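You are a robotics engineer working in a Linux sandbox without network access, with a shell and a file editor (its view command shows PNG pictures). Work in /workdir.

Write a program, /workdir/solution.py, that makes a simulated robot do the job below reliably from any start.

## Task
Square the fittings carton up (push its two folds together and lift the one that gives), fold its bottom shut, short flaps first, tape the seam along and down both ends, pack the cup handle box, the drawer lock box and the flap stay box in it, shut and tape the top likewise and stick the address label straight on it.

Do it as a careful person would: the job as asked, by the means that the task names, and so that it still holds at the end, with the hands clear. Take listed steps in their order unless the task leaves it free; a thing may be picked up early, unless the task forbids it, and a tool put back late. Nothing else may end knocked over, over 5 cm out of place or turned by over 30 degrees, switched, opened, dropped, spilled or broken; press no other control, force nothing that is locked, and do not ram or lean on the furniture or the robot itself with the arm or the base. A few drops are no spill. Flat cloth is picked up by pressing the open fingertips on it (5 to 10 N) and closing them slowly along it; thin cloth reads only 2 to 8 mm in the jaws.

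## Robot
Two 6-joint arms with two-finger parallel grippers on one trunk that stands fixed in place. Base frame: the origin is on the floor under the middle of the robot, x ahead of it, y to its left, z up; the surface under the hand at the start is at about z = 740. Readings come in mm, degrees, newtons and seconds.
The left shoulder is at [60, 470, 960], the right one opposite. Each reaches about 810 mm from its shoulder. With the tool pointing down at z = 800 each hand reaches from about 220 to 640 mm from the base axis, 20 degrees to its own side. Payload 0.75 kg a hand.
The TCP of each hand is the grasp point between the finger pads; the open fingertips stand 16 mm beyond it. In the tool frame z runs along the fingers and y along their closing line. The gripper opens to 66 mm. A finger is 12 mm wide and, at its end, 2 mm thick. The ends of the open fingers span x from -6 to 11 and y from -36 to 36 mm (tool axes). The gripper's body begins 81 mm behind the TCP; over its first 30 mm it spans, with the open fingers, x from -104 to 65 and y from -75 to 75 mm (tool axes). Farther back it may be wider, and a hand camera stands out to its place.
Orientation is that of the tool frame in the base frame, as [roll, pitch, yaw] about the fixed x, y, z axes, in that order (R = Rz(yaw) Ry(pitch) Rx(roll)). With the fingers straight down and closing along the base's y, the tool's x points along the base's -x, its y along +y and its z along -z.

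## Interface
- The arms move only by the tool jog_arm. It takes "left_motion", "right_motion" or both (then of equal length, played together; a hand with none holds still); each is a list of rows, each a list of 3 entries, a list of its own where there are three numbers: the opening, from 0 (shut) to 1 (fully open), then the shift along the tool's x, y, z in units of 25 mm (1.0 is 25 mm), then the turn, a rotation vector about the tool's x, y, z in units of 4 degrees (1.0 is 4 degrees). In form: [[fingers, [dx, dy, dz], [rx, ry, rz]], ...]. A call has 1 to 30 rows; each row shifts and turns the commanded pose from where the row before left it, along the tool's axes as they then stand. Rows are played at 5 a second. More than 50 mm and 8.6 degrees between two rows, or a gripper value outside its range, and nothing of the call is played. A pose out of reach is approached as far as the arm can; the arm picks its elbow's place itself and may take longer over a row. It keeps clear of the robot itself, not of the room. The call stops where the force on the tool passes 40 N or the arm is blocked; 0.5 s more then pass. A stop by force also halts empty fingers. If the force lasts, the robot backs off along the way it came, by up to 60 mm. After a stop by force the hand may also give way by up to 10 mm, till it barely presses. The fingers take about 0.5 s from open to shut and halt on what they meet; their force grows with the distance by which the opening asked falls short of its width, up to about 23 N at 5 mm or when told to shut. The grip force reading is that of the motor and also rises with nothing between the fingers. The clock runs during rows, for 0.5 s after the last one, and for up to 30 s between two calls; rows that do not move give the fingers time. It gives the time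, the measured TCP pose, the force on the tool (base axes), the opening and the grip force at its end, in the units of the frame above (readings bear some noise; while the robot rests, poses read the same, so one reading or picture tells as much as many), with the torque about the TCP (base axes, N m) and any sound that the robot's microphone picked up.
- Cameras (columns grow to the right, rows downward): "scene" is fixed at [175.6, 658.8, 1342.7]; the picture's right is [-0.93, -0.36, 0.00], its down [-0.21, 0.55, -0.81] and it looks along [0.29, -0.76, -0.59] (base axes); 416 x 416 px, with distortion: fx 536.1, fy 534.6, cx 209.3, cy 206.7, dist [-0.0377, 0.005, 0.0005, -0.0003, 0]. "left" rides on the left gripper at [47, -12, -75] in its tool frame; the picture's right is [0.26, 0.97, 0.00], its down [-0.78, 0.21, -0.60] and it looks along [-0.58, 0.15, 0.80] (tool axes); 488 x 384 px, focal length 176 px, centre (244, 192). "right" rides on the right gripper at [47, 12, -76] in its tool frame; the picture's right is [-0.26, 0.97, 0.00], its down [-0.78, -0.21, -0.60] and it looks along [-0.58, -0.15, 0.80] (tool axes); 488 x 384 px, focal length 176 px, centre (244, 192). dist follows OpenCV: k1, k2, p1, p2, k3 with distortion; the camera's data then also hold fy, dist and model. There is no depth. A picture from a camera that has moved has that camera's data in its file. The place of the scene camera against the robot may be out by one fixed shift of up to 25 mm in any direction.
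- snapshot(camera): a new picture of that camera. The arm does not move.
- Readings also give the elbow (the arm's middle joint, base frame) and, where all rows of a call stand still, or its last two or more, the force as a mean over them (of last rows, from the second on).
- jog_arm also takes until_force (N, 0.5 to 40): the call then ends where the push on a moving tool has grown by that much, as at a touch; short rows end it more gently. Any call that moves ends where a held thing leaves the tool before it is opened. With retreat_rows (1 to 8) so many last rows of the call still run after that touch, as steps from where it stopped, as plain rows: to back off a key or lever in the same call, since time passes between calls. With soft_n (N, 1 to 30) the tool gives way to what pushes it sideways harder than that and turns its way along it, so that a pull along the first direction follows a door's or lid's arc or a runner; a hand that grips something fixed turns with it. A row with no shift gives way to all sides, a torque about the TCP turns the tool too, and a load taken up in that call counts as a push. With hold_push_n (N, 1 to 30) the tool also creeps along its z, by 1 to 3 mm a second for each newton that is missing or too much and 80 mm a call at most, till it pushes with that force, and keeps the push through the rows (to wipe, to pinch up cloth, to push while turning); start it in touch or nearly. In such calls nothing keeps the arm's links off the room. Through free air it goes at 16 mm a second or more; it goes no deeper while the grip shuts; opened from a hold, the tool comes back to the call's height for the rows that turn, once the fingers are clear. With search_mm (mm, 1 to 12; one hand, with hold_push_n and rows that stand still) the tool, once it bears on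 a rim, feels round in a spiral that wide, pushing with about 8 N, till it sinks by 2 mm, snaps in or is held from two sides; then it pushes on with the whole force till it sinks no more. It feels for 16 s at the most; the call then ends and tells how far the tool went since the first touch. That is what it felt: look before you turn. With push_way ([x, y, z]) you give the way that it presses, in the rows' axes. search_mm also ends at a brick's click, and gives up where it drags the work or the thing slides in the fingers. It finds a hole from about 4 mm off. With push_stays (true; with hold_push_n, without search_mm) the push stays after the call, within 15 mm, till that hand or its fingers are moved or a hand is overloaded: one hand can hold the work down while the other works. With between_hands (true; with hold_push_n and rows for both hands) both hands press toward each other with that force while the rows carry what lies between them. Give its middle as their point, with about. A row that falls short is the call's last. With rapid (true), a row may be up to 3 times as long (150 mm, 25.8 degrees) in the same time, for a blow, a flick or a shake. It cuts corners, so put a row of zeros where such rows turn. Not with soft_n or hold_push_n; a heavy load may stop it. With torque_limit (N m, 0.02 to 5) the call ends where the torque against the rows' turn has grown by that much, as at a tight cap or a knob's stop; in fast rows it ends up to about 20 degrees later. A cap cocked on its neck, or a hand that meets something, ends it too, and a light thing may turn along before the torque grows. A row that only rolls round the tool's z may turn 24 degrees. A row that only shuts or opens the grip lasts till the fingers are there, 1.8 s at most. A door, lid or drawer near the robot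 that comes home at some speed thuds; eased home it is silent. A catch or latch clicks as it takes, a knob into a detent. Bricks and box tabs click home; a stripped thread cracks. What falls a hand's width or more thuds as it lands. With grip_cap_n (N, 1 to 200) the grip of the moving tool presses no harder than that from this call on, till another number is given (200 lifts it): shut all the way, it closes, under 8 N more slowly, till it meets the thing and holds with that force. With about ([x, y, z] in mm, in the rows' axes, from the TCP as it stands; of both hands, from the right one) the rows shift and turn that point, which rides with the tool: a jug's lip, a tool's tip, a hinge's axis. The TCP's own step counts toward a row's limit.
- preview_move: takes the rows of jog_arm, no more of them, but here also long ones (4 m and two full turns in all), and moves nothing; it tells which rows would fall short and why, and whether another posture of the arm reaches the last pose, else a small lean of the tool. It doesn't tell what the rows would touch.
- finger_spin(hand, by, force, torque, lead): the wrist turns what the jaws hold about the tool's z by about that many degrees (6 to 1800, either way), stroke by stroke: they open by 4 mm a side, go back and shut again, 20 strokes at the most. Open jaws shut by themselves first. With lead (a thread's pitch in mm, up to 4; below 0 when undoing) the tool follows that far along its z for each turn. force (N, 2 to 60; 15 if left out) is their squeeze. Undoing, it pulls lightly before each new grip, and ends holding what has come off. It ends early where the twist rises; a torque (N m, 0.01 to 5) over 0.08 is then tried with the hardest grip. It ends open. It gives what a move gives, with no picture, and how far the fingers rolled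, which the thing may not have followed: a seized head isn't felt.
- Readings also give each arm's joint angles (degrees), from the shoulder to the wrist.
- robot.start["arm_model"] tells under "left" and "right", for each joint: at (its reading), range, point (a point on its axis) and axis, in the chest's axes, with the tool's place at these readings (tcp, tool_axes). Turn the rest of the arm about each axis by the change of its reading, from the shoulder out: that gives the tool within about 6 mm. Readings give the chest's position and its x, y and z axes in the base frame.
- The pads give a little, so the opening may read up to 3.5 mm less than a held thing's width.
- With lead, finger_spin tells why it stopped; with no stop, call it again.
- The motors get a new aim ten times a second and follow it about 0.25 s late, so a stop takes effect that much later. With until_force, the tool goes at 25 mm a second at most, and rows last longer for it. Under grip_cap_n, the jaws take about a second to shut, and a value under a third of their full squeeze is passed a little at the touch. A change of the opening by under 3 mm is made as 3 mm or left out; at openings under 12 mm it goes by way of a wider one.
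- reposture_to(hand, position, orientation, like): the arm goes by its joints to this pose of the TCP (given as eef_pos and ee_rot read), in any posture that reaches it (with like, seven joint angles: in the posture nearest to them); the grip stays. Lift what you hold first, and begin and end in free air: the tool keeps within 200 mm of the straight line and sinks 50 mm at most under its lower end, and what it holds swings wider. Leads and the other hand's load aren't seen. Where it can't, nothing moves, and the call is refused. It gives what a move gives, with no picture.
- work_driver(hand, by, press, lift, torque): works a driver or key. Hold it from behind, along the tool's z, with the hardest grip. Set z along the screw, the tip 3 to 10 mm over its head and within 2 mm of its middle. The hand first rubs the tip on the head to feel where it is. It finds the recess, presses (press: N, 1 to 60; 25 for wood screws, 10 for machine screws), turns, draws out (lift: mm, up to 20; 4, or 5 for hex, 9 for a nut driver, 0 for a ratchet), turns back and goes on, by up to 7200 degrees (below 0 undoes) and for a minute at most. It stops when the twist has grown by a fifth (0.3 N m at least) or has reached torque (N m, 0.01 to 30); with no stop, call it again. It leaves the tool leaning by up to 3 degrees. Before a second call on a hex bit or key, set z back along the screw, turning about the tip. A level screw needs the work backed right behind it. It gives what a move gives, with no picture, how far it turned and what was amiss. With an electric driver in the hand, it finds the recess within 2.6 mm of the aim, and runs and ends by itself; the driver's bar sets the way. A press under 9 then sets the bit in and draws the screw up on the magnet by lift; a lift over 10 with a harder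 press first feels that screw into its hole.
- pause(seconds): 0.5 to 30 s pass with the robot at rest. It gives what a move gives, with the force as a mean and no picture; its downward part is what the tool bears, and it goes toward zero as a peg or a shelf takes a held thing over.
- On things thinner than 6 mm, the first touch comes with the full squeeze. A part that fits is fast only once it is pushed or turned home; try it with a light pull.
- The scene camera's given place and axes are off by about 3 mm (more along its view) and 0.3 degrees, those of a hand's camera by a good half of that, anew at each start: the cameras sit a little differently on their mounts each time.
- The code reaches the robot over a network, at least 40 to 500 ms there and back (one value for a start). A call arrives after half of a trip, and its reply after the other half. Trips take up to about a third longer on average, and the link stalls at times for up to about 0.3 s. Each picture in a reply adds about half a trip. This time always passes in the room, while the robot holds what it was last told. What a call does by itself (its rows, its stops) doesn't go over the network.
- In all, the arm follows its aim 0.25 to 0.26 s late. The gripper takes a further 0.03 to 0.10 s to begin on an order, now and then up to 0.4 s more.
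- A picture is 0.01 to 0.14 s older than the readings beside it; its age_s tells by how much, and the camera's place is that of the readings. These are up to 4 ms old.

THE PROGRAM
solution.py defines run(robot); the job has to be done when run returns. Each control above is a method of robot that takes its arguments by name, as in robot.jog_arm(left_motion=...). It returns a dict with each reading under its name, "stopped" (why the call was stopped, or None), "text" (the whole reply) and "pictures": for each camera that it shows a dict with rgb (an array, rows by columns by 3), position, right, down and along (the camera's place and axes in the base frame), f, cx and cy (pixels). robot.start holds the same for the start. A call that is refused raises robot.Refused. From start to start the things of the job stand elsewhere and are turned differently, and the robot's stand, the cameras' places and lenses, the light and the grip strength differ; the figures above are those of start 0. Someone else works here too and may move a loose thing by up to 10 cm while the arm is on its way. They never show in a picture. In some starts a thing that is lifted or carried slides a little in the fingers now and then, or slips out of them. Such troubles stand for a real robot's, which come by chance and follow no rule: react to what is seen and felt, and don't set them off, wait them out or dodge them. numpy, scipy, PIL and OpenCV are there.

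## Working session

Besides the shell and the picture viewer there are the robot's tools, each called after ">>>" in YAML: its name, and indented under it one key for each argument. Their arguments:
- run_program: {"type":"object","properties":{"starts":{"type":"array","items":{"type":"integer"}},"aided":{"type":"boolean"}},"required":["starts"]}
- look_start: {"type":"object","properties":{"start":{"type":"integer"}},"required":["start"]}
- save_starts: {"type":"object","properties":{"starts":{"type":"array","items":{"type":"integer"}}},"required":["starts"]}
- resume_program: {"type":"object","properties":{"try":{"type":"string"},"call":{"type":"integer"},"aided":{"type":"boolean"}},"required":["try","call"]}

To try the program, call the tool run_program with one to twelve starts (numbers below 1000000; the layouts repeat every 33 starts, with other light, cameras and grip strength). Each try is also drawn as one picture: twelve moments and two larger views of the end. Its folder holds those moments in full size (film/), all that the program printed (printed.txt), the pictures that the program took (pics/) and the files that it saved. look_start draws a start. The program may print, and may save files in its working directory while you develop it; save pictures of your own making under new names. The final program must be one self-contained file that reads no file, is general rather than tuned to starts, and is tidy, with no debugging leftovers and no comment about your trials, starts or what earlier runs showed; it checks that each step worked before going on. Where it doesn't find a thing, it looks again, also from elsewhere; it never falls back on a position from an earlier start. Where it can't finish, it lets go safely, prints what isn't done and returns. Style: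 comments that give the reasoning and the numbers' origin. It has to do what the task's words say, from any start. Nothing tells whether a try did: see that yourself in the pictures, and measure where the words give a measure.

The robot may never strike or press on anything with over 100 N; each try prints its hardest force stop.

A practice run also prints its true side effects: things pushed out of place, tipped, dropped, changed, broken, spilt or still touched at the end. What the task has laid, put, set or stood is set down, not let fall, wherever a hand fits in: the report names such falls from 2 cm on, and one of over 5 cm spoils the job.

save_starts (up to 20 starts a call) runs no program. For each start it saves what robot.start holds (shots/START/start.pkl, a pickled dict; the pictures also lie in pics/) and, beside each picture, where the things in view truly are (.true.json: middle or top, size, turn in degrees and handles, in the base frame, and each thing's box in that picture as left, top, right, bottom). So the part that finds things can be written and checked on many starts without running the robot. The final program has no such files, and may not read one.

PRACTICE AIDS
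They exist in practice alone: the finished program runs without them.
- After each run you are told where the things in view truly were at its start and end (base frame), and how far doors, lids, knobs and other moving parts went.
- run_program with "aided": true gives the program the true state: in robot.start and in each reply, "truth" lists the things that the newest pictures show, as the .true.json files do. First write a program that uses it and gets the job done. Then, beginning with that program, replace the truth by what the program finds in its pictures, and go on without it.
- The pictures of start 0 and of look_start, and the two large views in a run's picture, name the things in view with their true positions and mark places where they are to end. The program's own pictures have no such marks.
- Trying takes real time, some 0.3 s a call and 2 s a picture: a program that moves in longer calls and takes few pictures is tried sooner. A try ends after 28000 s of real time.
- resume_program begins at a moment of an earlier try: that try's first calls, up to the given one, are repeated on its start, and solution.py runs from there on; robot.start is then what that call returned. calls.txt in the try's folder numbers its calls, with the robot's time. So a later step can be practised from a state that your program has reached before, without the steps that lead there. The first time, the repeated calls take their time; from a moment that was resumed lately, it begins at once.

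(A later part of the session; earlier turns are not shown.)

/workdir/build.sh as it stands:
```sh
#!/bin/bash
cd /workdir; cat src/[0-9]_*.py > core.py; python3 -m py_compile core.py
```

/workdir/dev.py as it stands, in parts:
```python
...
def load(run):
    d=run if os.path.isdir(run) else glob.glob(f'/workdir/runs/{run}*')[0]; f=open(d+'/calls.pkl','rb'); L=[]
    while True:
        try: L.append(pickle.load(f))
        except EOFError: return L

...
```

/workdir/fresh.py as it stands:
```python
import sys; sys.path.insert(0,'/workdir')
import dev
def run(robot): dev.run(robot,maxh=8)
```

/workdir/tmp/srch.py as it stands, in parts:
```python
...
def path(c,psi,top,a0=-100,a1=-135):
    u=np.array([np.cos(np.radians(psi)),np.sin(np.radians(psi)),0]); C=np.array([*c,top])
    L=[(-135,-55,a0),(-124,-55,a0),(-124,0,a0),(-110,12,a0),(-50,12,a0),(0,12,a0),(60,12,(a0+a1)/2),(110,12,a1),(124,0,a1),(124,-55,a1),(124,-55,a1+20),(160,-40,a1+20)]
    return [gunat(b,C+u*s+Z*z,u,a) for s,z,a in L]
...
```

View /workdir/tmp/a.png

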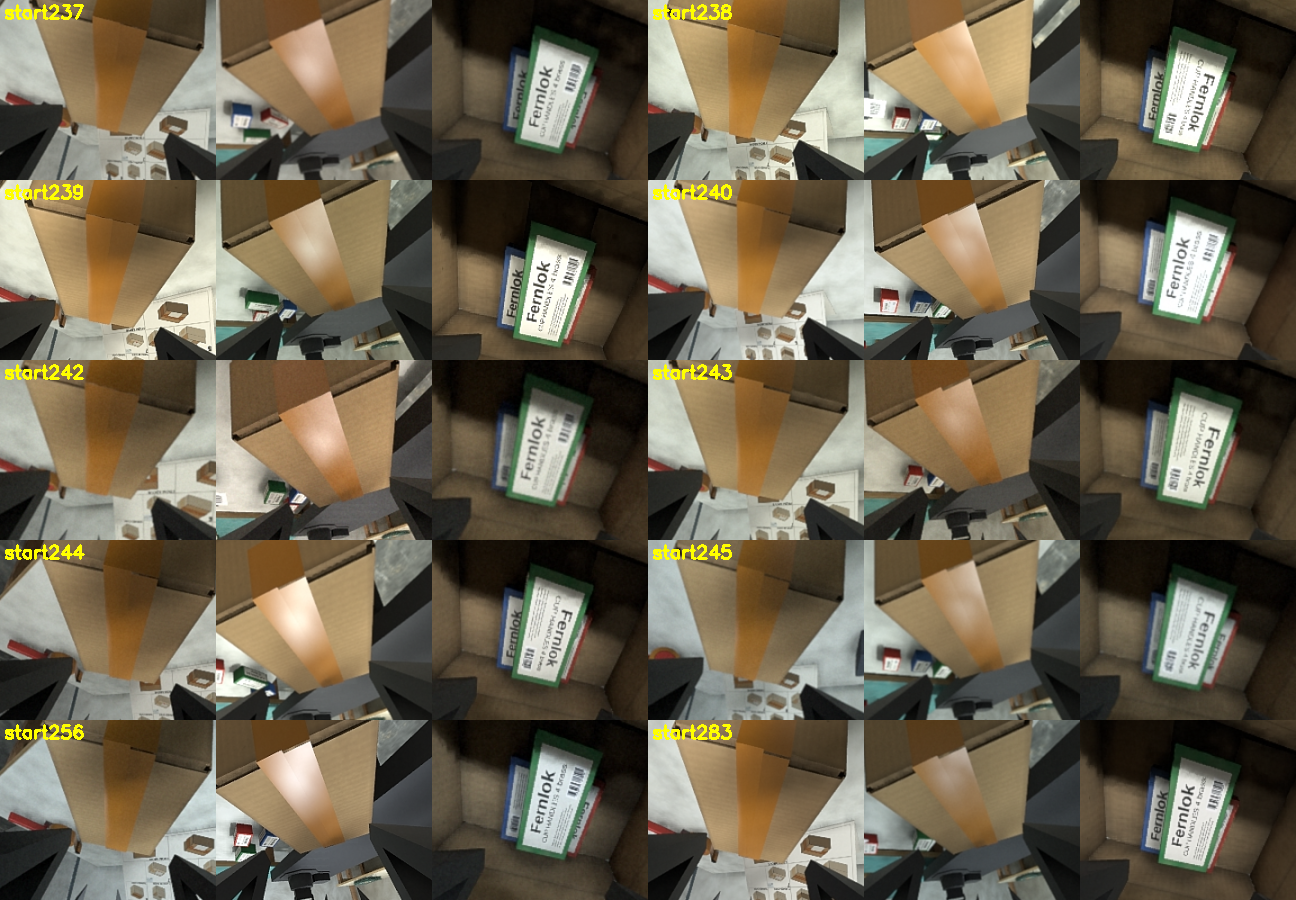

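```bash
cd /workdir; sed -n 211,300p runs/132_start239/calls.txt | awk '{printf "%s:%s:%s  ", $1,$2,substr($4,1,4)} END{print ""}'; python3 - <<'EOF'
import glob,cv2,numpy as np,os,json
n=lambda f:int(os.path.basename(f).split('_')[0])
fs=[f for f in sorted(glob.glob('runs/132_start239/pics/*_right.png'),key=n) if 211<=n(f)<=325]
ims=[]
for f in fs[:20]:
    a=cv2.resize(cv2.imread(f),(305,240)); j=json.load(open(f[:-3]+'json'))
    cv2.putText(a,f"{n(f)} {np.round(j['position']).astype(int).tolist()}",(4,16),0,0.5,(0,255,255),2); ims.append(a)
while len(ims)%4: ims.append(0*ims[0])
cv2.imwrite('tmp/a.png',np.vstack([np.hstack(ims[i:i+4]) for i in range(0,len(ims),4)]))
EOF
```

```text
211:415.8:jog_  212:420.0:jog_  213:425.1:jog_  214:425.4:snap  215:425.9:snap  216:431.3:jog_  217:435.5:jog_  218:435.8:snap  219:438.0:jog_  220:439.2:jog_  221:443.3:jog_  222:445.4:jog_  223:445.7:snap  224:449.1:jog_  225:449.5:snap  226:451.9:jog_  227:452.2:snap  228:455.4:jog_  229:455.8:snap  230:458.1:jog_  231:458.4:snap  232:460.6:jog_  233:461.0:snap  234:466.3:jog_  235:467.9:jog_  236:469.2:jog_  237:469.5:snap  238:471.6:jog_  239:473.5:jog_  240:475.4:jog_  241:477.0:jog_  242:478.7:jog_  243:481.0:jog_  244:483.5:jog_  245:485.0:jog_  246:487.2:jog_  247:489.5:jog_  248:494.6:jog_  249:495.1:snap  250:495.6:snap  251:501.1:jog_  252:503.3:jog_  253:503.7:snap  254:505.9:jog_  255:507.6:jog_  256:508.9:jog_  257:509.2:snap  258:511.3:jog_  259:513.2:jog_  260:519.3:jog_  261:521.2:jog_  262:525.0:jog_  263:526.9:jog_  264:528.4:jog_  265:528.8:snap  266:530.8:jog_  267:532.6:jog_  268:533.9:jog_  269:534.3:snap  270:536.3:jog_  271:538.4:jog_  272:541.5:jog_  273:543.4:jog_  274:545.9:jog_  275:547.8:jog_  276:549.2:jog_  277:549.5:snap  278:551.3:jog_  279:554.5:repo  280:556.4:jog_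  281:558.3:jog_  282:559.6:jog_  283:561.7:jog_  284:563.5:jog_  285:568.2:jog_  286:574.8:jog_  287:576.9:jog_  288:580.4:jog_  289:583.0:jog_  290:584.6:jog_  291:584.9:snap  292:585.5:snap  293:587.1:jog_  294:588.5:jog_  295:591.4:jog_  296:593.6:jog_  297:595.1:jog_  298:596.6:jog_  299:598.0:jog_  300:599.3:jog_  
```

View /workdir/tmp/a.png

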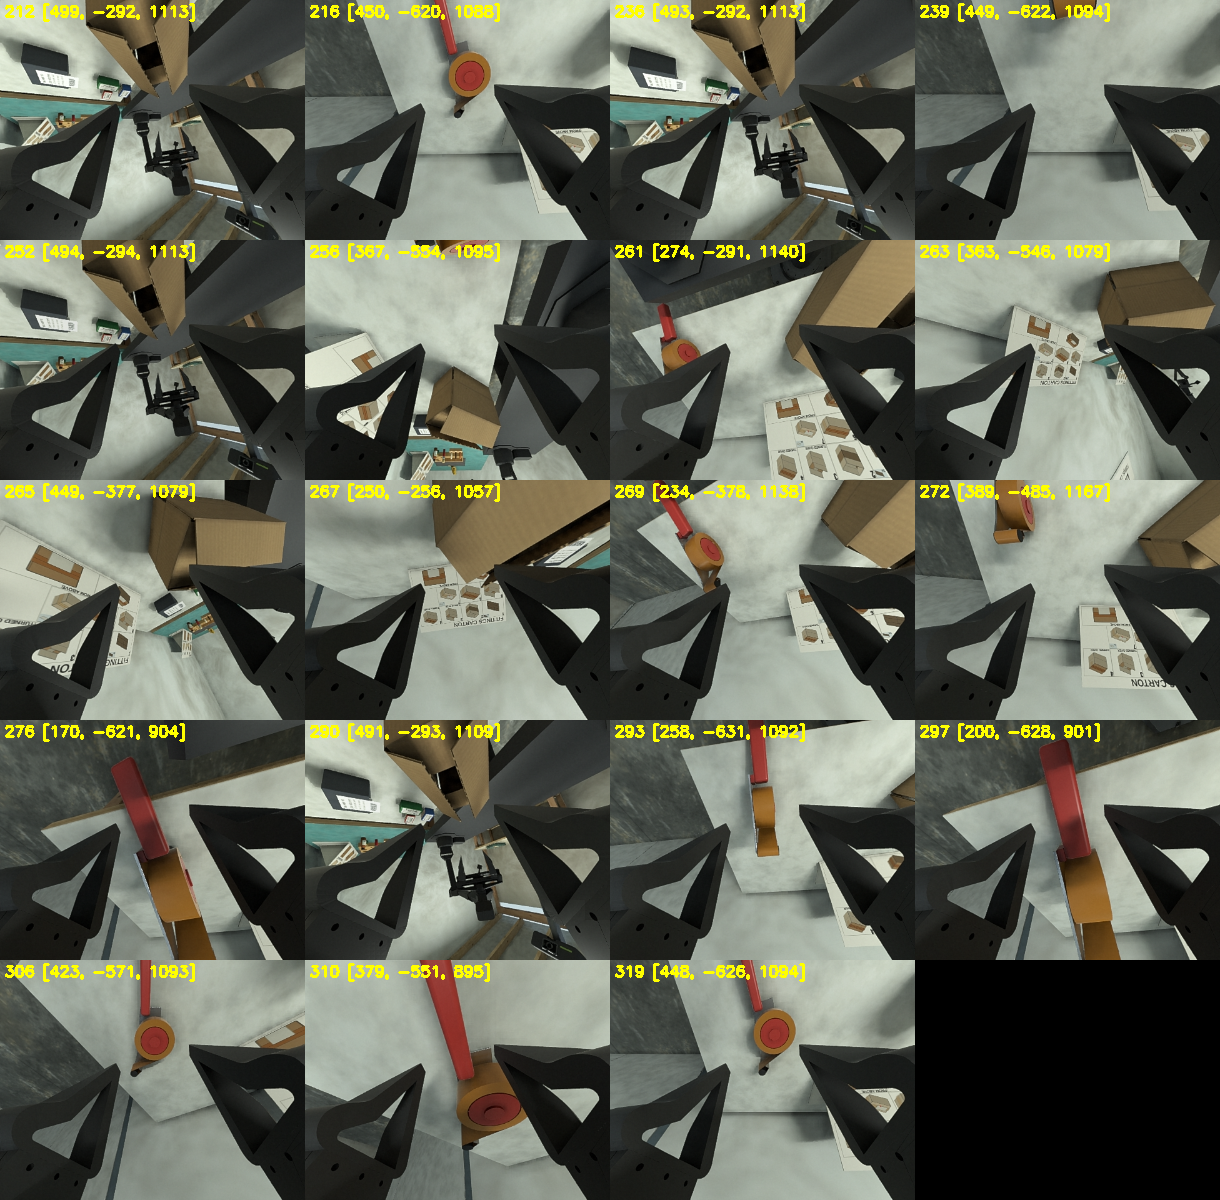

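```bash
cd /workdir; ./build.sh; cmp core.py tmp/cand_C.py && cp fresh.py solution.py
```

```text
(no output)
```

>>> run_program:
  starts: [368,274,312,266,255,262,254,261,251,247]
  aided: true

```text
start 368: the program ran to its end; ended at 1508 s after 750 calls; force stops 0; side effects: none; picture: runs/133_start368/film.png
truly, at the start (base frame, mm): fittings carton middle [405.0, -193.0, 742.0], turned -90.0 degrees; cup handle box middle [394.0, 197.0, 761.0], turned 21.0 degrees; fittings carton inside top [360.0, -193.0, 818.0], turned -90.0 degrees; drawer lock box middle [341.0, -8.0, 760.0], turned 105.0 degrees; flap stay box middle [228.0, 40.0, 757.0], turned -82.0 degrees; address label middle [450.0, 22.0, 815.0], turned -95.0 degrees; fittings carton front bottom flap middle [316.0, -192.0, 742.0], turned to 0.0 degrees (shut 90.0, open 0.0); fittings carton left bottom flap middle [320.0, -157.0, 748.0], turned to 0.0 degrees (shut 90.0, open 0.0); label feeder middle [476.0, 20.0, 777.0], turned -95.0 degrees; fittings carton back bottom flap middle [315.0, -342.0, 751.0], turned to 0.0 degrees (shut 90.0, open 0.0); fittings carton left wall middle [405.0, -158.0, 748.0], turned to 2.0 degrees (shut 90.0, open 0.0); fittings carton back wall middle [404.0, -343.0, 751.0], turned to 178.0 degrees (shut 90.0, open 0.0); fittings carton right bottom flap middle [319.0, -377.0, 744.0], turned to -0.0 degrees (shut 90.0, open 0.0); fittings carton right wall middle [404.0, -378.0, 744.0], turned to 2.0 degrees (shut 90.0, open 0.0); fittings carton front top flap middle [494.0, -193.0, 742.0], turned to 0.0 degrees (shut 90.0, open 0.0); fittings carton left top flap middle [490.0, -158.0, 748.0], turned to 0.0 degrees (shut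 90.0, open 0.0)
truly, at the end (base frame, mm): fittings carton middle [420.0, -116.0, 792.0], turned -61.0 degrees; address label middle [383.0, -128.0, 845.0], turned -151.0 degrees; red tape gun middle [403.0, -557.0, 769.0], turned 12.0 degrees; fittings carton right top flap middle [388.0, -219.0, 837.0], turned to 93.0 degrees (shut 90.0, open 0.0); fittings carton right wall middle [407.0, -252.0, 792.0], turned to 89.0 degrees (shut 90.0, open 0.0); fittings carton back top flap middle [320.0, -174.0, 843.0], turned to 90.1 degrees (shut 90.0, open 0.0); fittings carton back wall middle [286.0, -192.0, 792.0], turned to 91.0 degrees (shut 90.0, open 0.0); fittings carton front top flap middle [387.0, -134.0, 843.0], turned to 90.3 degrees (shut 90.0, open 0.0); fittings carton left top flap middle [318.0, -89.0, 837.0], turned to 93.1 degrees (shut 90.0, open 0.0); label feeder middle [476.0, 20.0, 777.0], turned -95.0 degrees
truly, parts that move: fittings carton front bottom flap turns from 90 (shut) to 0 (open) degrees: 0 at the start, -3.9 to 90.5 on the way, 90 at the end; fittings carton left bottom flap turns from 90 (shut) to 0 (open) degrees: 0 at the start, 0 to 162.5 on the way, 89.7 at the end; fittings carton back bottom flap turns from 90 (shut) to 0 (open) degrees: 0 at the start, -1.5 to 90.4 on the way, 90 at the end; fittings carton left wall turns from 90 (shut) to 0 (open) degrees: 2 at the start, 2 to 135 on the way, 89 at the end; fittings carton back wall turns from 90 (shut) to 0 (open) degrees: 178 at the start, 45 to 178 on the way, 91 at the end; fittings carton right bottom flap turns from 90 (shut) to 0 (open) degrees: -0 at the start, -0 to 160.9 on the way, 89.7 at the end; fittings carton right wall turns from 90 (shut) to 0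 (open) degrees: 2 at the start, 2 to 135 on the way, 89 at the end; fittings carton front top flap turns from 90 (shut) to 0 (open) degrees: 0 at the start, -1 to 90.5 on the way, 90.3 at the end

start 274: the program ran to its end; ended at 1451 s after 800 calls; force stops 0; side effects: none; picture: runs/133_start274/film.png
truly, at the start (base frame, mm): fittings carton middle [459.0, -52.0, 742.0], turned -78.0 degrees; cup handle box middle [440.0, 275.0, 761.0], turned -164.0 degrees; fittings carton inside top [416.0, -62.0, 818.0], turned -78.0 degrees; drawer lock box middle [477.0, 159.0, 760.0], turned 131.0 degrees; flap stay box middle [598.0, 137.0, 757.0], turned -45.0 degrees; address label middle [632.0, 284.0, 815.0], turned -55.0 degrees; fittings carton front bottom flap middle [372.0, -71.0, 742.0], turned to 0.0 degrees (shut 90.0, open 0.0); fittings carton left bottom flap middle [369.0, -36.0, 748.0], turned to 0.0 degrees (shut 90.0, open 0.0); fittings carton back bottom flap middle [403.0, -217.0, 751.0], turned to 0.0 degrees (shut 90.0, open 0.0); fittings carton left wall middle [452.0, -18.0, 748.0], turned to 2.0 degrees (shut 90.0, open 0.0); fittings carton right bottom flap middle [415.0, -251.0, 744.0], turned to -0.0 degrees (shut 90.0, open 0.0); fittings carton left top flap middle [535.0, 0.0, 748.0], turned to 0.0 degrees (shut 90.0, open 0.0); fittings carton back wall middle [490.0, -199.0, 751.0], turned to 178.0 degrees (shut 90.0, open 0.0); fittings carton right wall middle [498.0, -233.0, 744.0], turned to 2.0 degrees (shut 90.0, open 0.0); fittings carton front top flap middle [546.0, -34.0, 742.0], turned to 0.0 degrees (shut 90.0, open 0.0); label feeder middle [654.0, 299.0, 777.0], turned -55.0 degrees
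truly, at the end (base frame, mm): fittings carton middle [319.0, -144.0, 866.0], turned -38.0 degrees; cup handle box middle [440.0, 275.0, 761.0], turned -164.0 degrees; fittings carton inside top [366.0, -83.0, 911.0], turned -38.0 degrees; drawer lock box middle [362.0, 365.0, 760.0], turned -89.0 degrees; flap stay box middle [523.0, 203.0, 757.0], turned 0.0 degrees; address label middle [632.0, 284.0, 815.0], turned -55.0 degrees; red tape gun middle [490.0, -609.0, 769.0], turned 15.0 degrees; fittings carton left wall middle [280.0, -17.0, 866.0], turned to 87.4 degrees (shut 90.0, open 0.0); fittings carton left bottom flap middle [309.0, -41.0, 913.0], turned to 90.9 degrees (shut 90.0, open 0.0); fittings carton back bottom flap middle [399.0, -51.0, 940.0], turned to 53.3 degrees (shut 90.0, open 0.0); fittings carton back wall middle [418.0, -27.0, 866.0], turned to 92.6 degrees (shut 90.0, open 0.0); label feeder middle [654.0, 299.0, 777.0], turned -55.0 degrees; fittings carton back top flap middle [418.0, -27.0, 778.0], turned to 1.2 degrees (shut 90.0, open 0.0)
truly, parts that move: fittings carton front bottom flap turns from 90 (shut) to 0 (open) degrees: 0 at the start, -3.7 to 11.9 on the way, -1.4 at the end; fittings carton left bottom flap turns from 90 (shut) to 0 (open) degrees: 0 at the start, 0 to 172 on the way, 90.9 at the end; fittings carton back bottom flap turns from 90 (shut) to 0 (open) degrees: 0 at the start, -1.5 to 90.4 on the way, 53.3 at the end; fittings carton left wall turns from 90 (shut) to 0 (open) degrees: 2 at the start, 2 to 135 on the way, 87.4 at the end; fittings carton right bottom flap turns from 90 (shut) to 0 (open) degrees: -0 at the start, -0 to 160.7 on the way, 91.9 at the end; fittings carton left top flap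 turns from 90 (shut) to 0 (open) degrees: 0 at the start, 0 to 0 on the way, 0 at the end; fittings carton back wall turns from 90 (shut) to 0 (open) degrees: 178 at the start, 45 to 178 on the way, 92.6 at the end; fittings carton right wall turns from 90 (shut) to 0 (open) degrees: 2 at the start, 2 to 135 on the way, 87.4 at the end
tape: the carton has been moved
tape: the tape doesn't come off the roll
tape: the tape doesn't come off the roll
tape: the tape doesn't come off the roll
tape: the tape doesn't come off the roll
tape: the tape doesn't come off the roll
tape: the tape doesn't come off the roll
tape: the thing has left the fingers
tape: the tape doesn't come off the roll

start 312: the program ran to its end; ended at 1379 s after 651 calls; force stops 0; side effects: none; picture: runs/133_start312/film.png
truly, at the start (base frame, mm): cup handle box middle [284.0, 47.0, 761.0], turned -84.0 degrees; fittings carton inside top [524.0, -294.0, 818.0], turned -86.0 degrees; drawer lock box middle [524.0, -33.0, 760.0], turned -27.0 degrees; flap stay box middle [406.0, -111.0, 757.0], turned -167.0 degrees; address label middle [447.0, 97.0, 815.0], turned -98.0 degrees; label feeder middle [473.0, 94.0, 777.0], turned -98.0 degrees; fittings carton back bottom flap middle [489.0, -446.0, 751.0], turned to 0.0 degrees (shut 90.0, open 0.0); fittings carton front bottom flap middle [480.0, -296.0, 742.0], turned to 0.0 degrees (shut 90.0, open 0.0); fittings carton left bottom flap middle [481.0, -261.0, 748.0], turned to 0.0 degrees (shut 90.0, open 0.0); fittings carton back wall middle [578.0, -441.0, 751.0], turned to 178.0 degrees (shut 90.0, open 0.0); fittings carton right wall middle [580.0, -476.0, 744.0], turned to 2.0 degrees (shut 90.0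, open 0.0); fittings carton left wall middle [566.0, -256.0, 748.0], turned to 2.0 degrees (shut 90.0, open 0.0); red tape gun middle [416.0, -633.0, 769.0], turned 21.0 degrees; fittings carton back top flap middle [666.0, -435.0, 751.0], turned to 0.0 degrees (shut 90.0, open 0.0); fittings carton right top flap middle [665.0, -470.0, 744.0], turned to -0.0 degrees (shut 90.0, open 0.0); fittings carton front top flap middle [657.0, -285.0, 742.0], turned to 0.0 degrees (shut 90.0, open 0.0)
truly, at the end (base frame, mm): fittings carton middle [420.0, -65.0, 792.0], turned -38.0 degrees; address label middle [392.0, -90.0, 845.0], turned -127.0 degrees; red tape gun middle [416.0, -632.0, 769.0], turned 21.0 degrees; fittings carton back top flap middle [351.0, -158.0, 843.0], turned to 89.9 degrees (shut 90.0, open 0.0); fittings carton back wall middle [328.0, -188.0, 792.0], turned to 91.5 degrees (shut 90.0, open 0.0); fittings carton right top flap middle [431.0, -173.0, 839.0], turned to 90.0 degrees (shut 90.0, open 0.0); fittings carton right wall middle [462.0, -196.0, 792.0], turned to 88.5 degrees (shut 90.0, open 0.0); label feeder middle [473.0, 94.0, 777.0], turned -98.0 degrees; fittings carton front top flap middle [396.0, -95.0, 843.0], turned to 90.3 degrees (shut 90.0, open 0.0); fittings carton left top flap middle [316.0, -81.0, 839.0], turned to 90.0 degrees (shut 90.0, open 0.0); fittings carton left wall middle [286.0, -58.0, 792.0], turned to 88.5 degrees (shut 90.0, open 0.0)
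truly, parts that move: fittings carton back bottom flap turns from 90 (shut) to 0 (open) degrees: 0 at the start, 0 to 90.4 on the way, 90 at the end; fittings carton front bottom flap turns from 90 (shut) to 0 (open) degrees: 0 at the start, -2.8 to 90.4 on the way, 90 at the end; fittings carton left bottom flap turns from 90 (shut) to 0 (open) degrees: 0 at the start, 0 to 161.3 on the way, 89.7 at the end; fittings carton back wall turns from 90 (shut) to 0 (open) degrees: 178 at the start, 45 to 178 on the way, 91.5 at the end; fittings carton right wall turns from 90 (shut) to 0 (open) degrees: 2 at the start, 2 to 135 on the way, 88.5 at the end; fittings carton left wall turns from 90 (shut) to 0 (open) degrees: 2 at the start, 2 to 135 on the way, 88.5 at the end; fittings carton back top flap turns from 90 (shut) to 0 (open) degrees: 0 at the start, -0.9 to 90.3 on the way, 89.9 at the end; fittings carton right top flap turns from 90 (shut) to 0 (open) degrees: -0 at the start, -0 to 164.1 on the way, 90 at the end

start 266: the program ran to its end; ended at 1072 s after 571 calls; force stops 0; side effects: none; picture: runs/133_start266/film.png
truly, at the start (base frame, mm): fittings carton middle [302.0, -195.0, 742.0], turned -97.0 degrees; cup handle box middle [366.0, 113.0, 761.0], turned 74.0 degrees; fittings carton inside top [258.0, -189.0, 818.0], turned -97.0 degrees; drawer lock box middle [261.0, 54.0, 760.0], turned -120.0 degrees; flap stay box middle [244.0, 220.0, 757.0], turned -93.0 degrees; address label middle [506.0, 119.0, 815.0], turned -126.0 degrees; label feeder middle [527.0, 104.0, 777.0], turned -126.0 degrees; fittings carton left top flap middle [391.0, -170.0, 748.0], turned to 0.0 degrees (shut 90.0, open 0.0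); fittings carton front top flap middle [390.0, -206.0, 742.0], turned to 0.0 degrees (shut 90.0, open 0.0); fittings carton left wall middle [306.0, -160.0, 748.0], turned to 2.0 degrees (shut 90.0, open 0.0); fittings carton back top flap middle [372.0, -354.0, 751.0], turned to 0.0 degrees (shut 90.0, open 0.0); fittings carton back wall middle [284.0, -344.0, 751.0], turned to 178.0 degrees (shut 90.0, open 0.0); fittings carton left bottom flap middle [222.0, -150.0, 748.0], turned to 0.0 degrees (shut 90.0, open 0.0); fittings carton front bottom flap middle [214.0, -184.0, 742.0], turned to 0.0 degrees (shut 90.0, open 0.0); leaflet middle [621.0, -274.0, 873.0], turned -93.0 degrees; fittings carton back bottom flap middle [196.0, -333.0, 751.0], turned to 0.0 degrees (shut 90.0, open 0.0)
truly, at the end (base frame, mm): fittings carton middle [433.0, -73.0, 792.0], turned -40.0 degrees; address label middle [402.0, -99.0, 845.0], turned -130.0 degrees; red tape gun middle [423.0, -582.0, 769.0], turned -5.0 degrees; fittings carton back top flap middle [360.0, -162.0, 843.0], turned to 89.9 degrees (shut 90.0, open 0.0); fittings carton back wall middle [335.0, -191.0, 792.0], turned to 90.7 degrees (shut 90.0, open 0.0); fittings carton right wall middle [470.0, -204.0, 792.0], turned to 89.3 degrees (shut 90.0, open 0.0); label feeder middle [527.0, 104.0, 777.0], turned -126.0 degrees; fittings carton front top flap middle [409.0, -102.0, 843.0], turned to 90.3 degrees (shut 90.0, open 0.0); fittings carton left top flap middle [328.0, -84.0, 839.0], turned to 90.0 degrees (shut 90.0, open 0.0); leaflet middle [629.0, -272.0, 873.0], turned -92.0 degrees; fittings carton left wall middle [299.0, -60.0, 792.0], turned to 89.3 degrees (shut 90.0, open 0.0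)
truly, parts that move: fittings carton left top flap turns from 90 (shut) to 0 (open) degrees: 0 at the start, 0 to 159.6 on the way, 90 at the end; fittings carton front top flap turns from 90 (shut) to 0 (open) degrees: 0 at the start, -0.2 to 90.3 on the way, 90.3 at the end; fittings carton left wall turns from 90 (shut) to 0 (open) degrees: 2 at the start, 2 to 135 on the way, 89.3 at the end; fittings carton back top flap turns from 90 (shut) to 0 (open) degrees: 0 at the start, -0.5 to 90.3 on the way, 89.9 at the end; fittings carton back wall turns from 90 (shut) to 0 (open) degrees: 178 at the start, 45 to 178 on the way, 90.7 at the end; fittings carton left bottom flap turns from 90 (shut) to 0 (open) degrees: 0 at the start, 0 to 160.6 on the way, 89.7 at the end; fittings carton front bottom flap turns from 90 (shut) to 0 (open) degrees: 0 at the start, -3.5 to 90.4 on the way, 90 at the end; fittings carton back bottom flap turns from 90 (shut) to 0 (open) degrees: 0 at the start, 0 to 90.4 on the way, 90 at the end

start 255: the program ran to its end; ended at 1194 s after 622 calls; force stops 0; side effects: none; picture: runs/133_start255/film.png
truly, at the start (base frame, mm): fittings carton middle [243.0, -168.0, 742.0], turned -76.0 degrees; cup handle box middle [293.0, 301.0, 761.0], turned -135.0 degrees; fittings carton inside top [200.0, -179.0, 818.0], turned -76.0 degrees; drawer lock box middle [265.0, 155.0, 760.0], turned 146.0 degrees; flap stay box middle [395.0, 104.0, 757.0], turned -84.0 degrees; address label middle [508.0, 144.0, 815.0], turned -95.0 degrees; fittings carton left wall middle [234.0, -134.0, 748.0], turned to 2.0 degrees (shut 90.0, open 0.0); fittings carton left top flap middle [317.0, -114.0, 748.0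], turned to 0.0 degrees (shut 90.0, open 0.0); fittings carton front top flap middle [329.0, -147.0, 742.0], turned to 0.0 degrees (shut 90.0, open 0.0); fittings carton left bottom flap middle [152.0, -155.0, 748.0], turned to 0.0 degrees (shut 90.0, open 0.0); fittings carton front bottom flap middle [157.0, -190.0, 742.0], turned to 0.0 degrees (shut 90.0, open 0.0); fittings carton back wall middle [279.0, -314.0, 751.0], turned to 178.0 degrees (shut 90.0, open 0.0); fittings carton back top flap middle [365.0, -292.0, 751.0], turned to 0.0 degrees (shut 90.0, open 0.0); fittings carton back bottom flap middle [193.0, -335.0, 751.0], turned to 0.0 degrees (shut 90.0, open 0.0); fittings carton right wall middle [287.0, -348.0, 744.0], turned to 2.0 degrees (shut 90.0, open 0.0); label feeder middle [534.0, 141.0, 777.0], turned -95.0 degrees
truly, at the end (base frame, mm): fittings carton middle [429.0, -70.0, 792.0], turned -39.0 degrees; address label middle [397.0, -96.0, 845.0], turned -129.0 degrees; red tape gun middle [460.0, -524.0, 769.0], turned 14.0 degrees; fittings carton back top flap middle [358.0, -161.0, 843.0], turned to 90.1 degrees (shut 90.0, open 0.0); fittings carton back wall middle [333.0, -190.0, 792.0], turned to 90.9 degrees (shut 90.0, open 0.0); label feeder middle [533.0, 141.0, 777.0], turned -95.0 degrees; fittings carton front top flap middle [405.0, -99.0, 843.0], turned to 90.4 degrees (shut 90.0, open 0.0); fittings carton left top flap middle [325.0, -83.0, 837.0], turned to 92.7 degrees (shut 90.0, open 0.0)
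truly, parts that move: fittings carton left wall turns from 90 (shut) to 0 (open) degrees: 2 at the start, 2 to 135 on the way, 89.1 at the end; fittings carton left top flap turns from 90 (shut) to 0 (open) degrees: 0 at the start, 0 to 163.5 on the way, 92.7 at the end; fittings carton front top flap turns from 90 (shut) to 0 (open) degrees: 0 at the start, -0.5 to 90.5 on the way, 90.4 at the end; fittings carton left bottom flap turns from 90 (shut) to 0 (open) degrees: 0 at the start, 0 to 163.4 on the way, 89.7 at the end; fittings carton front bottom flap turns from 90 (shut) to 0 (open) degrees: 0 at the start, -3.5 to 90.5 on the way, 90.1 at the end; fittings carton back wall turns from 90 (shut) to 0 (open) degrees: 178 at the start, 45 to 178 on the way, 90.9 at the end; fittings carton back top flap turns from 90 (shut) to 0 (open) degrees: 0 at the start, -2.3 to 90.5 on the way, 90.1 at the end; fittings carton back bottom flap turns from 90 (shut) to 0 (open) degrees: 0 at the start, -1.2 to 90.5 on the way, 90 at the end
pack: the thing has left the fingers

start 262: the program ran to its end; ended at 1588 s after 792 calls; force stops 0; side effects: none; picture: runs/133_start262/film.png
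truly, at the start (base frame, mm): fittings carton middle [400.0, -307.0, 742.0], turned -113.0 degrees; cup handle box middle [276.0, 46.0, 761.0], turned -3.0 degrees; fittings carton inside top [359.0, -289.0, 818.0], turned -113.0 degrees; drawer lock box middle [336.0, 155.0, 760.0], turned 129.0 degrees; flap stay box middle [472.0, -101.0, 757.0], turned -30.0 degrees; address label middle [488.0, 48.0, 815.0], turned -64.0 degrees; fittings carton left wall middle [414.0, -274.0, 748.0], turned to 2.0 degrees (shut 90.0, open 0.0); fittings carton back wall middle [342.0, -445.0, 751.0], turned to 178.0 degrees (shut 90.0, open 0.0); fittings carton front bottom flap middle [318.0, -272.0, 742.0], turned to 0.0 degrees (shut 90.0, open 0.0); fittings carton left bottom flap middle [336.0, -241.0, 748.0], turned to 0.0 degrees (shut 90.0, open 0.0); fittings carton back bottom flap middle [260.0, -410.0, 751.0], turned to 0.0 degrees (shut 90.0, open 0.0); fittings carton front top flap middle [482.0, -341.0, 742.0], turned to 0.0 degrees (shut 90.0, open 0.0); label feeder middle [511.0, 59.0, 777.0], turned -64.0 degrees; fittings carton left top flap middle [492.0, -307.0, 748.0], turned to 0.0 degrees (shut 90.0, open 0.0); fittings carton back top flap middle [423.0, -479.0, 751.0], turned to 0.0 degrees (shut 90.0, open 0.0); fittings carton right wall middle [328.0, -477.0, 744.0], turned to 2.0 degrees (shut 90.0, open 0.0)
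truly, at the end (base frame, mm): fittings carton middle [393.0, -158.0, 792.0], turned -63.0 degrees; address label middle [345.0, -157.0, 845.0], turned -153.0 degrees; fittings carton right top flap middle [359.0, -259.0, 838.0], turned to 91.7 degrees (shut 90.0, open 0.0); fittings carton right wall middle [377.0, -293.0, 792.0], turned to 89.5 degrees (shut 90.0, open 0.0); fittings carton back top flap middle [291.0, -212.0, 843.0], turned to 90.0 degrees (shut 90.0, open 0.0); fittings carton back wall middle [257.0, -230.0, 792.0], turned to 90.5 degrees (shut 90.0, open 0.0); fittings carton front top flap middle [359.0, -175.0, 843.0], turned to 90.3 degrees (shut 90.0, open 0.0); red tape gun middle [406.0, -676.0, 769.0], turned 24.0 degrees; fittings carton left top flap middle [292.0, -128.0, 839.0], turned to 90.8 degrees (shut 90.0, open 0.0); label feeder middle [511.0, 59.0, 777.0], turned -64.0 degrees; fittings carton left wall middle [274.0, -94.0, 792.0], turned to 89.5 degrees (shut 90.0, open 0.0)
truly, parts that move: fittings carton left wall turns from 90 (shut) to 0 (open) degrees: 2 at the start, 2 to 135 on the way, 89.5 at the end; fittings carton back wall turns from 90 (shut) to 0 (open) degrees: 178 at the start, 45 to 178 on the way, 90.5 at the end; fittings carton front bottom flap turns from 90 (shut) to 0 (open) degrees: 0 at the start, -3.9 to 90.5 on the way, 90 at the end; fittings carton left bottom flap turns from 90 (shut) to 0 (open) degrees: 0 at the start, 0 to 164.1 on the way, 89.7 at the end; fittings carton back bottom flap turns from 90 (shut) to 0 (open) degrees: 0 at the start, -1.4 to 90.5 on the way, 90 at the end; fittings carton front top flap turns from 90 (shut) to 0 (open) degrees: 0 at the start, 0 to 90.4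 on the way, 90.3 at the end; fittings carton left top flap turns from 90 (shut) to 0 (open) degrees: 0 at the start, 0 to 161.5 on the way, 90.8 at the end; fittings carton back top flap turns from 90 (shut) to 0 (open) degrees: 0 at the start, -1.3 to 90.4 on the way, 90 at the end
pack: the thing has left the fingers
pack: the thing has left the fingers
pack: the thing has left the fingers
fold long flaps: the carton has been moved
tape: the tape gun has slid too far in the jaws

start 254: the program ran to its end; ended at 1060 s after 625 calls; force stops 0; side effects: none; picture: runs/133_start254/film.png
truly, at the start (base frame, mm): fittings carton middle [341.0, -246.0, 742.0], turned -68.0 degrees; cup handle box middle [330.0, 29.0, 761.0], turned 111.0 degrees; fittings carton inside top [300.0, -263.0, 818.0], turned -68.0 degrees; drawer lock box middle [354.0, 205.0, 760.0], turned 135.0 degrees; flap stay box middle [526.0, -57.0, 757.0], turned -97.0 degrees; address label middle [466.0, 106.0, 815.0], turned -79.0 degrees; fittings carton back wall middle [398.0, -385.0, 751.0], turned to 178.0 degrees (shut 90.0, open 0.0); fittings carton back top flap middle [481.0, -351.0, 751.0], turned to 0.0 degrees (shut 90.0, open 0.0); fittings carton back bottom flap middle [316.0, -418.0, 751.0], turned to 0.0 degrees (shut 90.0, open 0.0); fittings carton right bottom flap middle [333.0, -449.0, 744.0], turned to -0.0 degrees (shut 90.0, open 0.0); fittings carton front top flap middle [424.0, -212.0, 742.0], turned to 0.0 degrees (shut 90.0, open 0.0); fittings carton left wall middle [328.0, -213.0, 748.0], turned to 2.0 degrees (shut 90.0, open 0.0); fittings carton left top flap middle [407.0, -181.0, 748.0], turned to 0.0 degrees (shut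 90.0, open 0.0); fittings carton front bottom flap middle [259.0, -280.0, 742.0], turned to 0.0 degrees (shut 90.0, open 0.0); fittings carton left bottom flap middle [250.0, -246.0, 748.0], turned to 0.0 degrees (shut 90.0, open 0.0); leaflet middle [701.0, -351.0, 873.0], turned -101.0 degrees
truly, at the end (base frame, mm): fittings carton middle [436.0, -58.0, 792.0], turned -42.0 degrees; address label middle [401.0, -85.0, 845.0], turned -130.0 degrees; red tape gun middle [375.0, -601.0, 769.0], turned 3.0 degrees; fittings carton back top flap middle [361.0, -146.0, 843.0], turned to 90.1 degrees (shut 90.0, open 0.0); fittings carton back wall middle [335.0, -174.0, 792.0], turned to 90.8 degrees (shut 90.0, open 0.0); fittings carton right wall middle [469.0, -191.0, 792.0], turned to 89.2 degrees (shut 90.0, open 0.0); label feeder middle [491.0, 111.0, 777.0], turned -79.0 degrees; fittings carton front top flap middle [411.0, -87.0, 843.0], turned to 90.3 degrees (shut 90.0, open 0.0); fittings carton left top flap middle [331.0, -67.0, 839.0], turned to 90.7 degrees (shut 90.0, open 0.0); leaflet middle [706.0, -347.0, 873.0], turned -100.0 degrees; fittings carton left wall middle [302.0, -42.0, 792.0], turned to 89.2 degrees (shut 90.0, open 0.0)
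truly, parts that move: fittings carton back wall turns from 90 (shut) to 0 (open) degrees: 178 at the start, 45 to 178 on the way, 90.8 at the end; fittings carton back top flap turns from 90 (shut) to 0 (open) degrees: 0 at the start, -1.5 to 90.4 on the way, 90.1 at the end; fittings carton back bottom flap turns from 90 (shut) to 0 (open) degrees: 0 at the start, -1.5 to 90.4 on the way, 90 at the end; fittings carton right bottom flap turns from 90 (shut) to 0 (open) degrees: -0 at the start, -0 to 161.6 on the way, 89.7 at the end; fittings carton front top flap turns from 90 (shut) to 0 (open) degrees: 0 at the start, -0.3 to 90.4 on the way, 90.3 at the end; fittings carton left wall turns from 90 (shut) to 0 (open) degrees: 2 at the start, 2 to 135 on the way, 89.2 at the end; fittings carton left top flap turns from 90 (shut) to 0 (open) degrees: 0 at the start, 0 to 162.2 on the way, 90.7 at the end; fittings carton front bottom flap turns from 90 (shut) to 0 (open) degrees: 0 at the start, -3.7 to 90.4 on the way, 90 at the end

start 261: the program ran to its end; ended at 1095 s after 573 calls; force stops 0; side effects: none; picture: runs/133_start261/film.png
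truly, at the start (base frame, mm): fittings carton middle [380.0, -155.0, 742.0], turned -90.0 degrees; cup handle box middle [278.0, 141.0, 761.0], turned -115.0 degrees; fittings carton inside top [335.0, -155.0, 818.0], turned -90.0 degrees; drawer lock box middle [369.0, 248.0, 760.0], turned -100.0 degrees; flap stay box middle [473.0, 21.0, 757.0], turned 179.0 degrees; address label middle [505.0, 140.0, 815.0], turned -90.0 degrees; fittings carton left bottom flap middle [295.0, -120.0, 748.0], turned to 0.0 degrees (shut 90.0, open 0.0); fittings carton front bottom flap middle [291.0, -155.0, 742.0], turned to 0.0 degrees (shut 90.0, open 0.0); label feeder middle [531.0, 140.0, 777.0], turned -90.0 degrees; fittings carton left wall middle [380.0, -120.0, 748.0], turned to 2.0 degrees (shut 90.0, open 0.0); fittings carton left top flap middle [465.0, -120.0, 748.0], turned to 0.0 degrees (shut 90.0, open 0.0); fittings carton back bottom flap middle [291.0, -305.0, 751.0], turned to 0.0 degrees (shut 90.0, open 0.0); fittings carton front top flap middle [469.0, -155.0, 742.0], turned to 0.0 degrees (shut 90.0, open 0.0); fittings carton back wall middle [380.0, -305.0, 751.0], turned to 178.0 degrees (shut 90.0, open 0.0); fittings carton right bottom flap middle [295.0, -340.0, 744.0], turned to -0.0 degrees (shut 90.0, open 0.0); fittings carton right wall middle [380.0, -340.0, 744.0], turned to 2.0 degrees (shut 90.0, open 0.0)
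truly, at the end (base frame, mm): fittings carton middle [426.0, -69.0, 792.0], turned -40.0 degrees; address label middle [396.0, -94.0, 845.0], turned -129.0 degrees; red tape gun middle [405.0, -566.0, 769.0], turned 10.0 degrees; fittings carton back top flap middle [355.0, -160.0, 843.0], turned to 89.9 degrees (shut 90.0, open 0.0); fittings carton back wall middle [330.0, -189.0, 792.0], turned to 91.5 degrees (shut 90.0, open 0.0); fittings carton right wall middle [464.0, -201.0, 792.0], turned to 88.4 degrees (shut 90.0, open 0.0); label feeder middle [531.0, 140.0, 777.0], turned -90.0 degrees; fittings carton front top flap middle [401.0, -98.0, 843.0], turned to 90.3 degrees (shut 90.0, open 0.0); fittings carton left top flap middle [322.0, -81.0, 838.0], turned to 91.1 degrees (shut 90.0, open 0.0)
truly, parts that move: fittings carton left bottom flap turns from 90 (shut) to 0 (open) degrees: 0 at the start, 0 to 163.3 on the way, 89.7 at the end; fittings carton front bottom flap turns from 90 (shut) to 0 (open) degrees: 0 at the start, -2.6 to 90.4 on the way, 90 at the end; fittings carton left wall turns from 90 (shut) to 0 (open) degrees: 2 at the start, 2 to 135 on the way, 88.4 at the end; fittings carton left top flap turns from 90 (shut) to 0 (open) degrees: 0 at the start, 0 to 162.5 on the way, 91.1 at the end; fittings carton back bottom flap turns from 90 (shut) to 0 (open) degrees: 0 at the start, -1.5 to 90.4 on the way, 90 at the end; fittings carton front top flap turns from 90 (shut) to 0 (open) degrees: 0 at the start, 0 to 90.4 on the way, 90.3 at the end; fittings carton back wall turns from 90 (shut) to 0 (open) degrees: 178 at the start, 45 to 178 on the way, 91.5 at the end; fittings carton right bottom flap turns from 90 (shut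) to 0 (open) degrees: -0 at the start, -0 to 163.8 on the way, 89.7 at the end
park: the thing has left the fingers

start 251: the program ran to its end; ended at 1180 s after 650 calls; force stops 0; side effects: none; picture: runs/133_start251/film.png
truly, at the start (base frame, mm): cup handle box middle [374.0, 92.0, 761.0], turned 55.0 degrees; fittings carton inside top [458.0, -166.0, 818.0], turned -96.0 degrees; drawer lock box middle [340.0, -79.0, 760.0], turned 1.0 degrees; flap stay box middle [566.0, 229.0, 757.0], turned -92.0 degrees; address label middle [508.0, 92.0, 815.0], turned -87.0 degrees; fittings carton left bottom flap middle [422.0, -127.0, 748.0], turned to 0.0 degrees (shut 90.0, open 0.0); fittings carton front bottom flap middle [414.0, -161.0, 742.0], turned to 0.0 degrees (shut 90.0, open 0.0); fittings carton left wall middle [506.0, -136.0, 748.0], turned to 2.0 degrees (shut 90.0, open 0.0); fittings carton back bottom flap middle [398.0, -310.0, 751.0], turned to 0.0 degrees (shut 90.0, open 0.0); fittings carton right bottom flap middle [398.0, -346.0, 744.0], turned to -0.0 degrees (shut 90.0, open 0.0); fittings carton back wall middle [486.0, -320.0, 751.0], turned to 178.0 degrees (shut 90.0, open 0.0); fittings carton left top flap middle [591.0, -146.0, 748.0], turned to 0.0 degrees (shut 90.0, open 0.0); label feeder middle [534.0, 94.0, 777.0], turned -87.0 degrees; fittings carton right wall middle [482.0, -355.0, 744.0], turned to 2.0 degrees (shut 90.0, open 0.0); fittings carton front top flap middle [591.0, -181.0, 742.0], turned to 0.0 degrees (shut 90.0, open 0.0); fittings carton back top flap middle [574.0, -330.0, 751.0], turned to 0.0 degrees (shut 90.0, open 0.0)
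truly, at the end (base frame, mm): fittings carton middle [422.0, -67.0, 792.0], turned -39.0 degrees; address label middle [387.0, -94.0, 845.0], turned -128.0 degrees; red tape gun middle [496.0, -526.0, 769.0], turned 12.0 degrees; fittings carton back top flap middle [350.0, -157.0, 843.0], turned to 89.9 degrees (shut 90.0, open 0.0); fittings carton back wall middle [326.0, -187.0, 792.0], turned to 90.5 degrees (shut 90.0, open 0.0); fittings carton right top flap middle [431.0, -173.0, 839.0], turned to 89.8 degrees (shut 90.0, open 0.0); fittings carton right wall middle [460.0, -197.0, 792.0], turned to 89.5 degrees (shut 90.0, open 0.0); label feeder middle [534.0, 94.0, 777.0], turned -87.0 degrees; fittings carton front top flap middle [398.0, -96.0, 843.0], turned to 90.1 degrees (shut 90.0, open 0.0); fittings carton left top flap middle [316.0, -80.0, 839.0], turned to 89.8 degrees (shut 90.0, open 0.0); fittings carton left wall middle [287.0, -56.0, 792.0], turned to 89.5 degrees (shut 90.0, open 0.0)
truly, parts that move: fittings carton left bottom flap turns from 90 (shut) to 0 (open) degrees: 0 at the start, 0 to 160.3 on the way, 89.7 at the end; fittings carton front bottom flap turns from 90 (shut) to 0 (open) degrees: 0 at the start, -3 to 90.3 on the way, 90 at the end; fittings carton left wall turns from 90 (shut) to 0 (open) degrees: 2 at the start, 2 to 135 on the way, 89.5 at the end; fittings carton back bottom flap turns from 90 (shut) to 0 (open) degrees: 0 at the start, 0 to 90.3 on the way, 90 at the end; fittings carton right bottom flap turns from 90 (shut) to 0 (open) degrees: -0 at the start, -0 to 159.6 on the way, 89.7 at the end; fittings carton back wall turns from 90 (shut) to 0 (open) degrees: 178 at the start, 45 to 178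 on the way, 90.5 at the end; fittings carton left top flap turns from 90 (shut) to 0 (open) degrees: 0 at the start, 0 to 161.2 on the way, 89.8 at the end; fittings carton right wall turns from 90 (shut) to 0 (open) degrees: 2 at the start, 2 to 135 on the way, 89.5 at the end
pack: the drawer lock box has been moved
tape: the thing has left the fingers

start 247: the program ran to its end; ended at 1134 s after 628 calls; force stops 0; side effects: none; picture: runs/133_start247/film.png
truly, at the start (base frame, mm): fittings carton middle [338.0, -170.0, 742.0], turned -72.0 degrees; cup handle box middle [438.0, 147.0, 761.0], turned 25.0 degrees; fittings carton inside top [295.0, -184.0, 818.0], turned -72.0 degrees; drawer lock box middle [401.0, 29.0, 760.0], turned -88.0 degrees; flap stay box middle [557.0, -61.0, 757.0], turned -155.0 degrees; address label middle [599.0, 84.0, 815.0], turned -76.0 degrees; fittings carton back top flap middle [469.0, -284.0, 751.0], turned to 0.0 degrees (shut 90.0, open 0.0); fittings carton back wall middle [385.0, -312.0, 751.0], turned to 178.0 degrees (shut 90.0, open 0.0); fittings carton right wall middle [396.0, -346.0, 744.0], turned to 2.0 degrees (shut 90.0, open 0.0); fittings carton back bottom flap middle [301.0, -340.0, 751.0], turned to 0.0 degrees (shut 90.0, open 0.0); fittings carton right bottom flap middle [315.0, -372.0, 744.0], turned to -0.0 degrees (shut 90.0, open 0.0); fittings carton front top flap middle [422.0, -142.0, 742.0], turned to 0.0 degrees (shut 90.0, open 0.0); leaflet middle [744.0, -305.0, 873.0], turned -87.0 degrees; fittings carton left top flap middle [407.0, -110.0, 748.0], turned to 0.0 degrees (shut 90.0, open 0.0); fittings carton left wall middle [327.0, -136.0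, 748.0], turned to 2.0 degrees (shut 90.0, open 0.0); red tape gun middle [427.0, -588.0, 769.0], turned 14.0 degrees
truly, at the end (base frame, mm): fittings carton middle [434.0, -65.0, 792.0], turned -42.0 degrees; address label middle [400.0, -91.0, 845.0], turned -133.0 degrees; red tape gun middle [427.0, -586.0, 769.0], turned 14.0 degrees; fittings carton back top flap middle [359.0, -154.0, 843.0], turned to 90.1 degrees (shut 90.0, open 0.0); fittings carton back wall middle [333.0, -182.0, 792.0], turned to 92.0 degrees (shut 90.0, open 0.0); fittings carton right top flap middle [437.0, -174.0, 837.0], turned to 92.9 degrees (shut 90.0, open 0.0); fittings carton right wall middle [466.0, -199.0, 792.0], turned to 88.0 degrees (shut 90.0, open 0.0); fittings carton front top flap middle [408.0, -93.0, 843.0], turned to 90.4 degrees (shut 90.0, open 0.0); fittings carton left top flap middle [330.0, -73.0, 838.0], turned to 91.6 degrees (shut 90.0, open 0.0); fittings carton left wall middle [301.0, -48.0, 792.0], turned to 88.0 degrees (shut 90.0, open 0.0)
truly, parts that move: fittings carton back top flap turns from 90 (shut) to 0 (open) degrees: 0 at the start, -1.7 to 90.4 on the way, 90.1 at the end; fittings carton back wall turns from 90 (shut) to 0 (open) degrees: 178 at the start, 45 to 178 on the way, 92 at the end; fittings carton right wall turns from 90 (shut) to 0 (open) degrees: 2 at the start, 2 to 135 on the way, 88 at the end; fittings carton back bottom flap turns from 90 (shut) to 0 (open) degrees: 0 at the start, -1.5 to 90.4 on the way, 90 at the end; fittings carton right bottom flap turns from 90 (shut) to 0 (open) degrees: -0 at the start, -0 to 162.8 on the way, 89.7 at the end; fittings carton front top flap turns from 90 (shut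) to 0 (open) degrees: 0 at the start, 0 to 90.4 on the way, 90.4 at the end; fittings carton left top flap turns from 90 (shut) to 0 (open) degrees: 0 at the start, 0 to 162.6 on the way, 91.6 at the end; fittings carton left wall turns from 90 (shut) to 0 (open) degrees: 2 at the start, 2 to 135 on the way, 88 at the end
park: stopped in row 4 (left hand): the force on the tool changed by as much as was asked; the commanded pose now lies on the row's line, as far along as the tool got
pack: row 1 (row 1: the arm can't take that pose from this posture; short by 0.0 mm and 3.0 degrees)
fold long flaps: the carton has been moved
```

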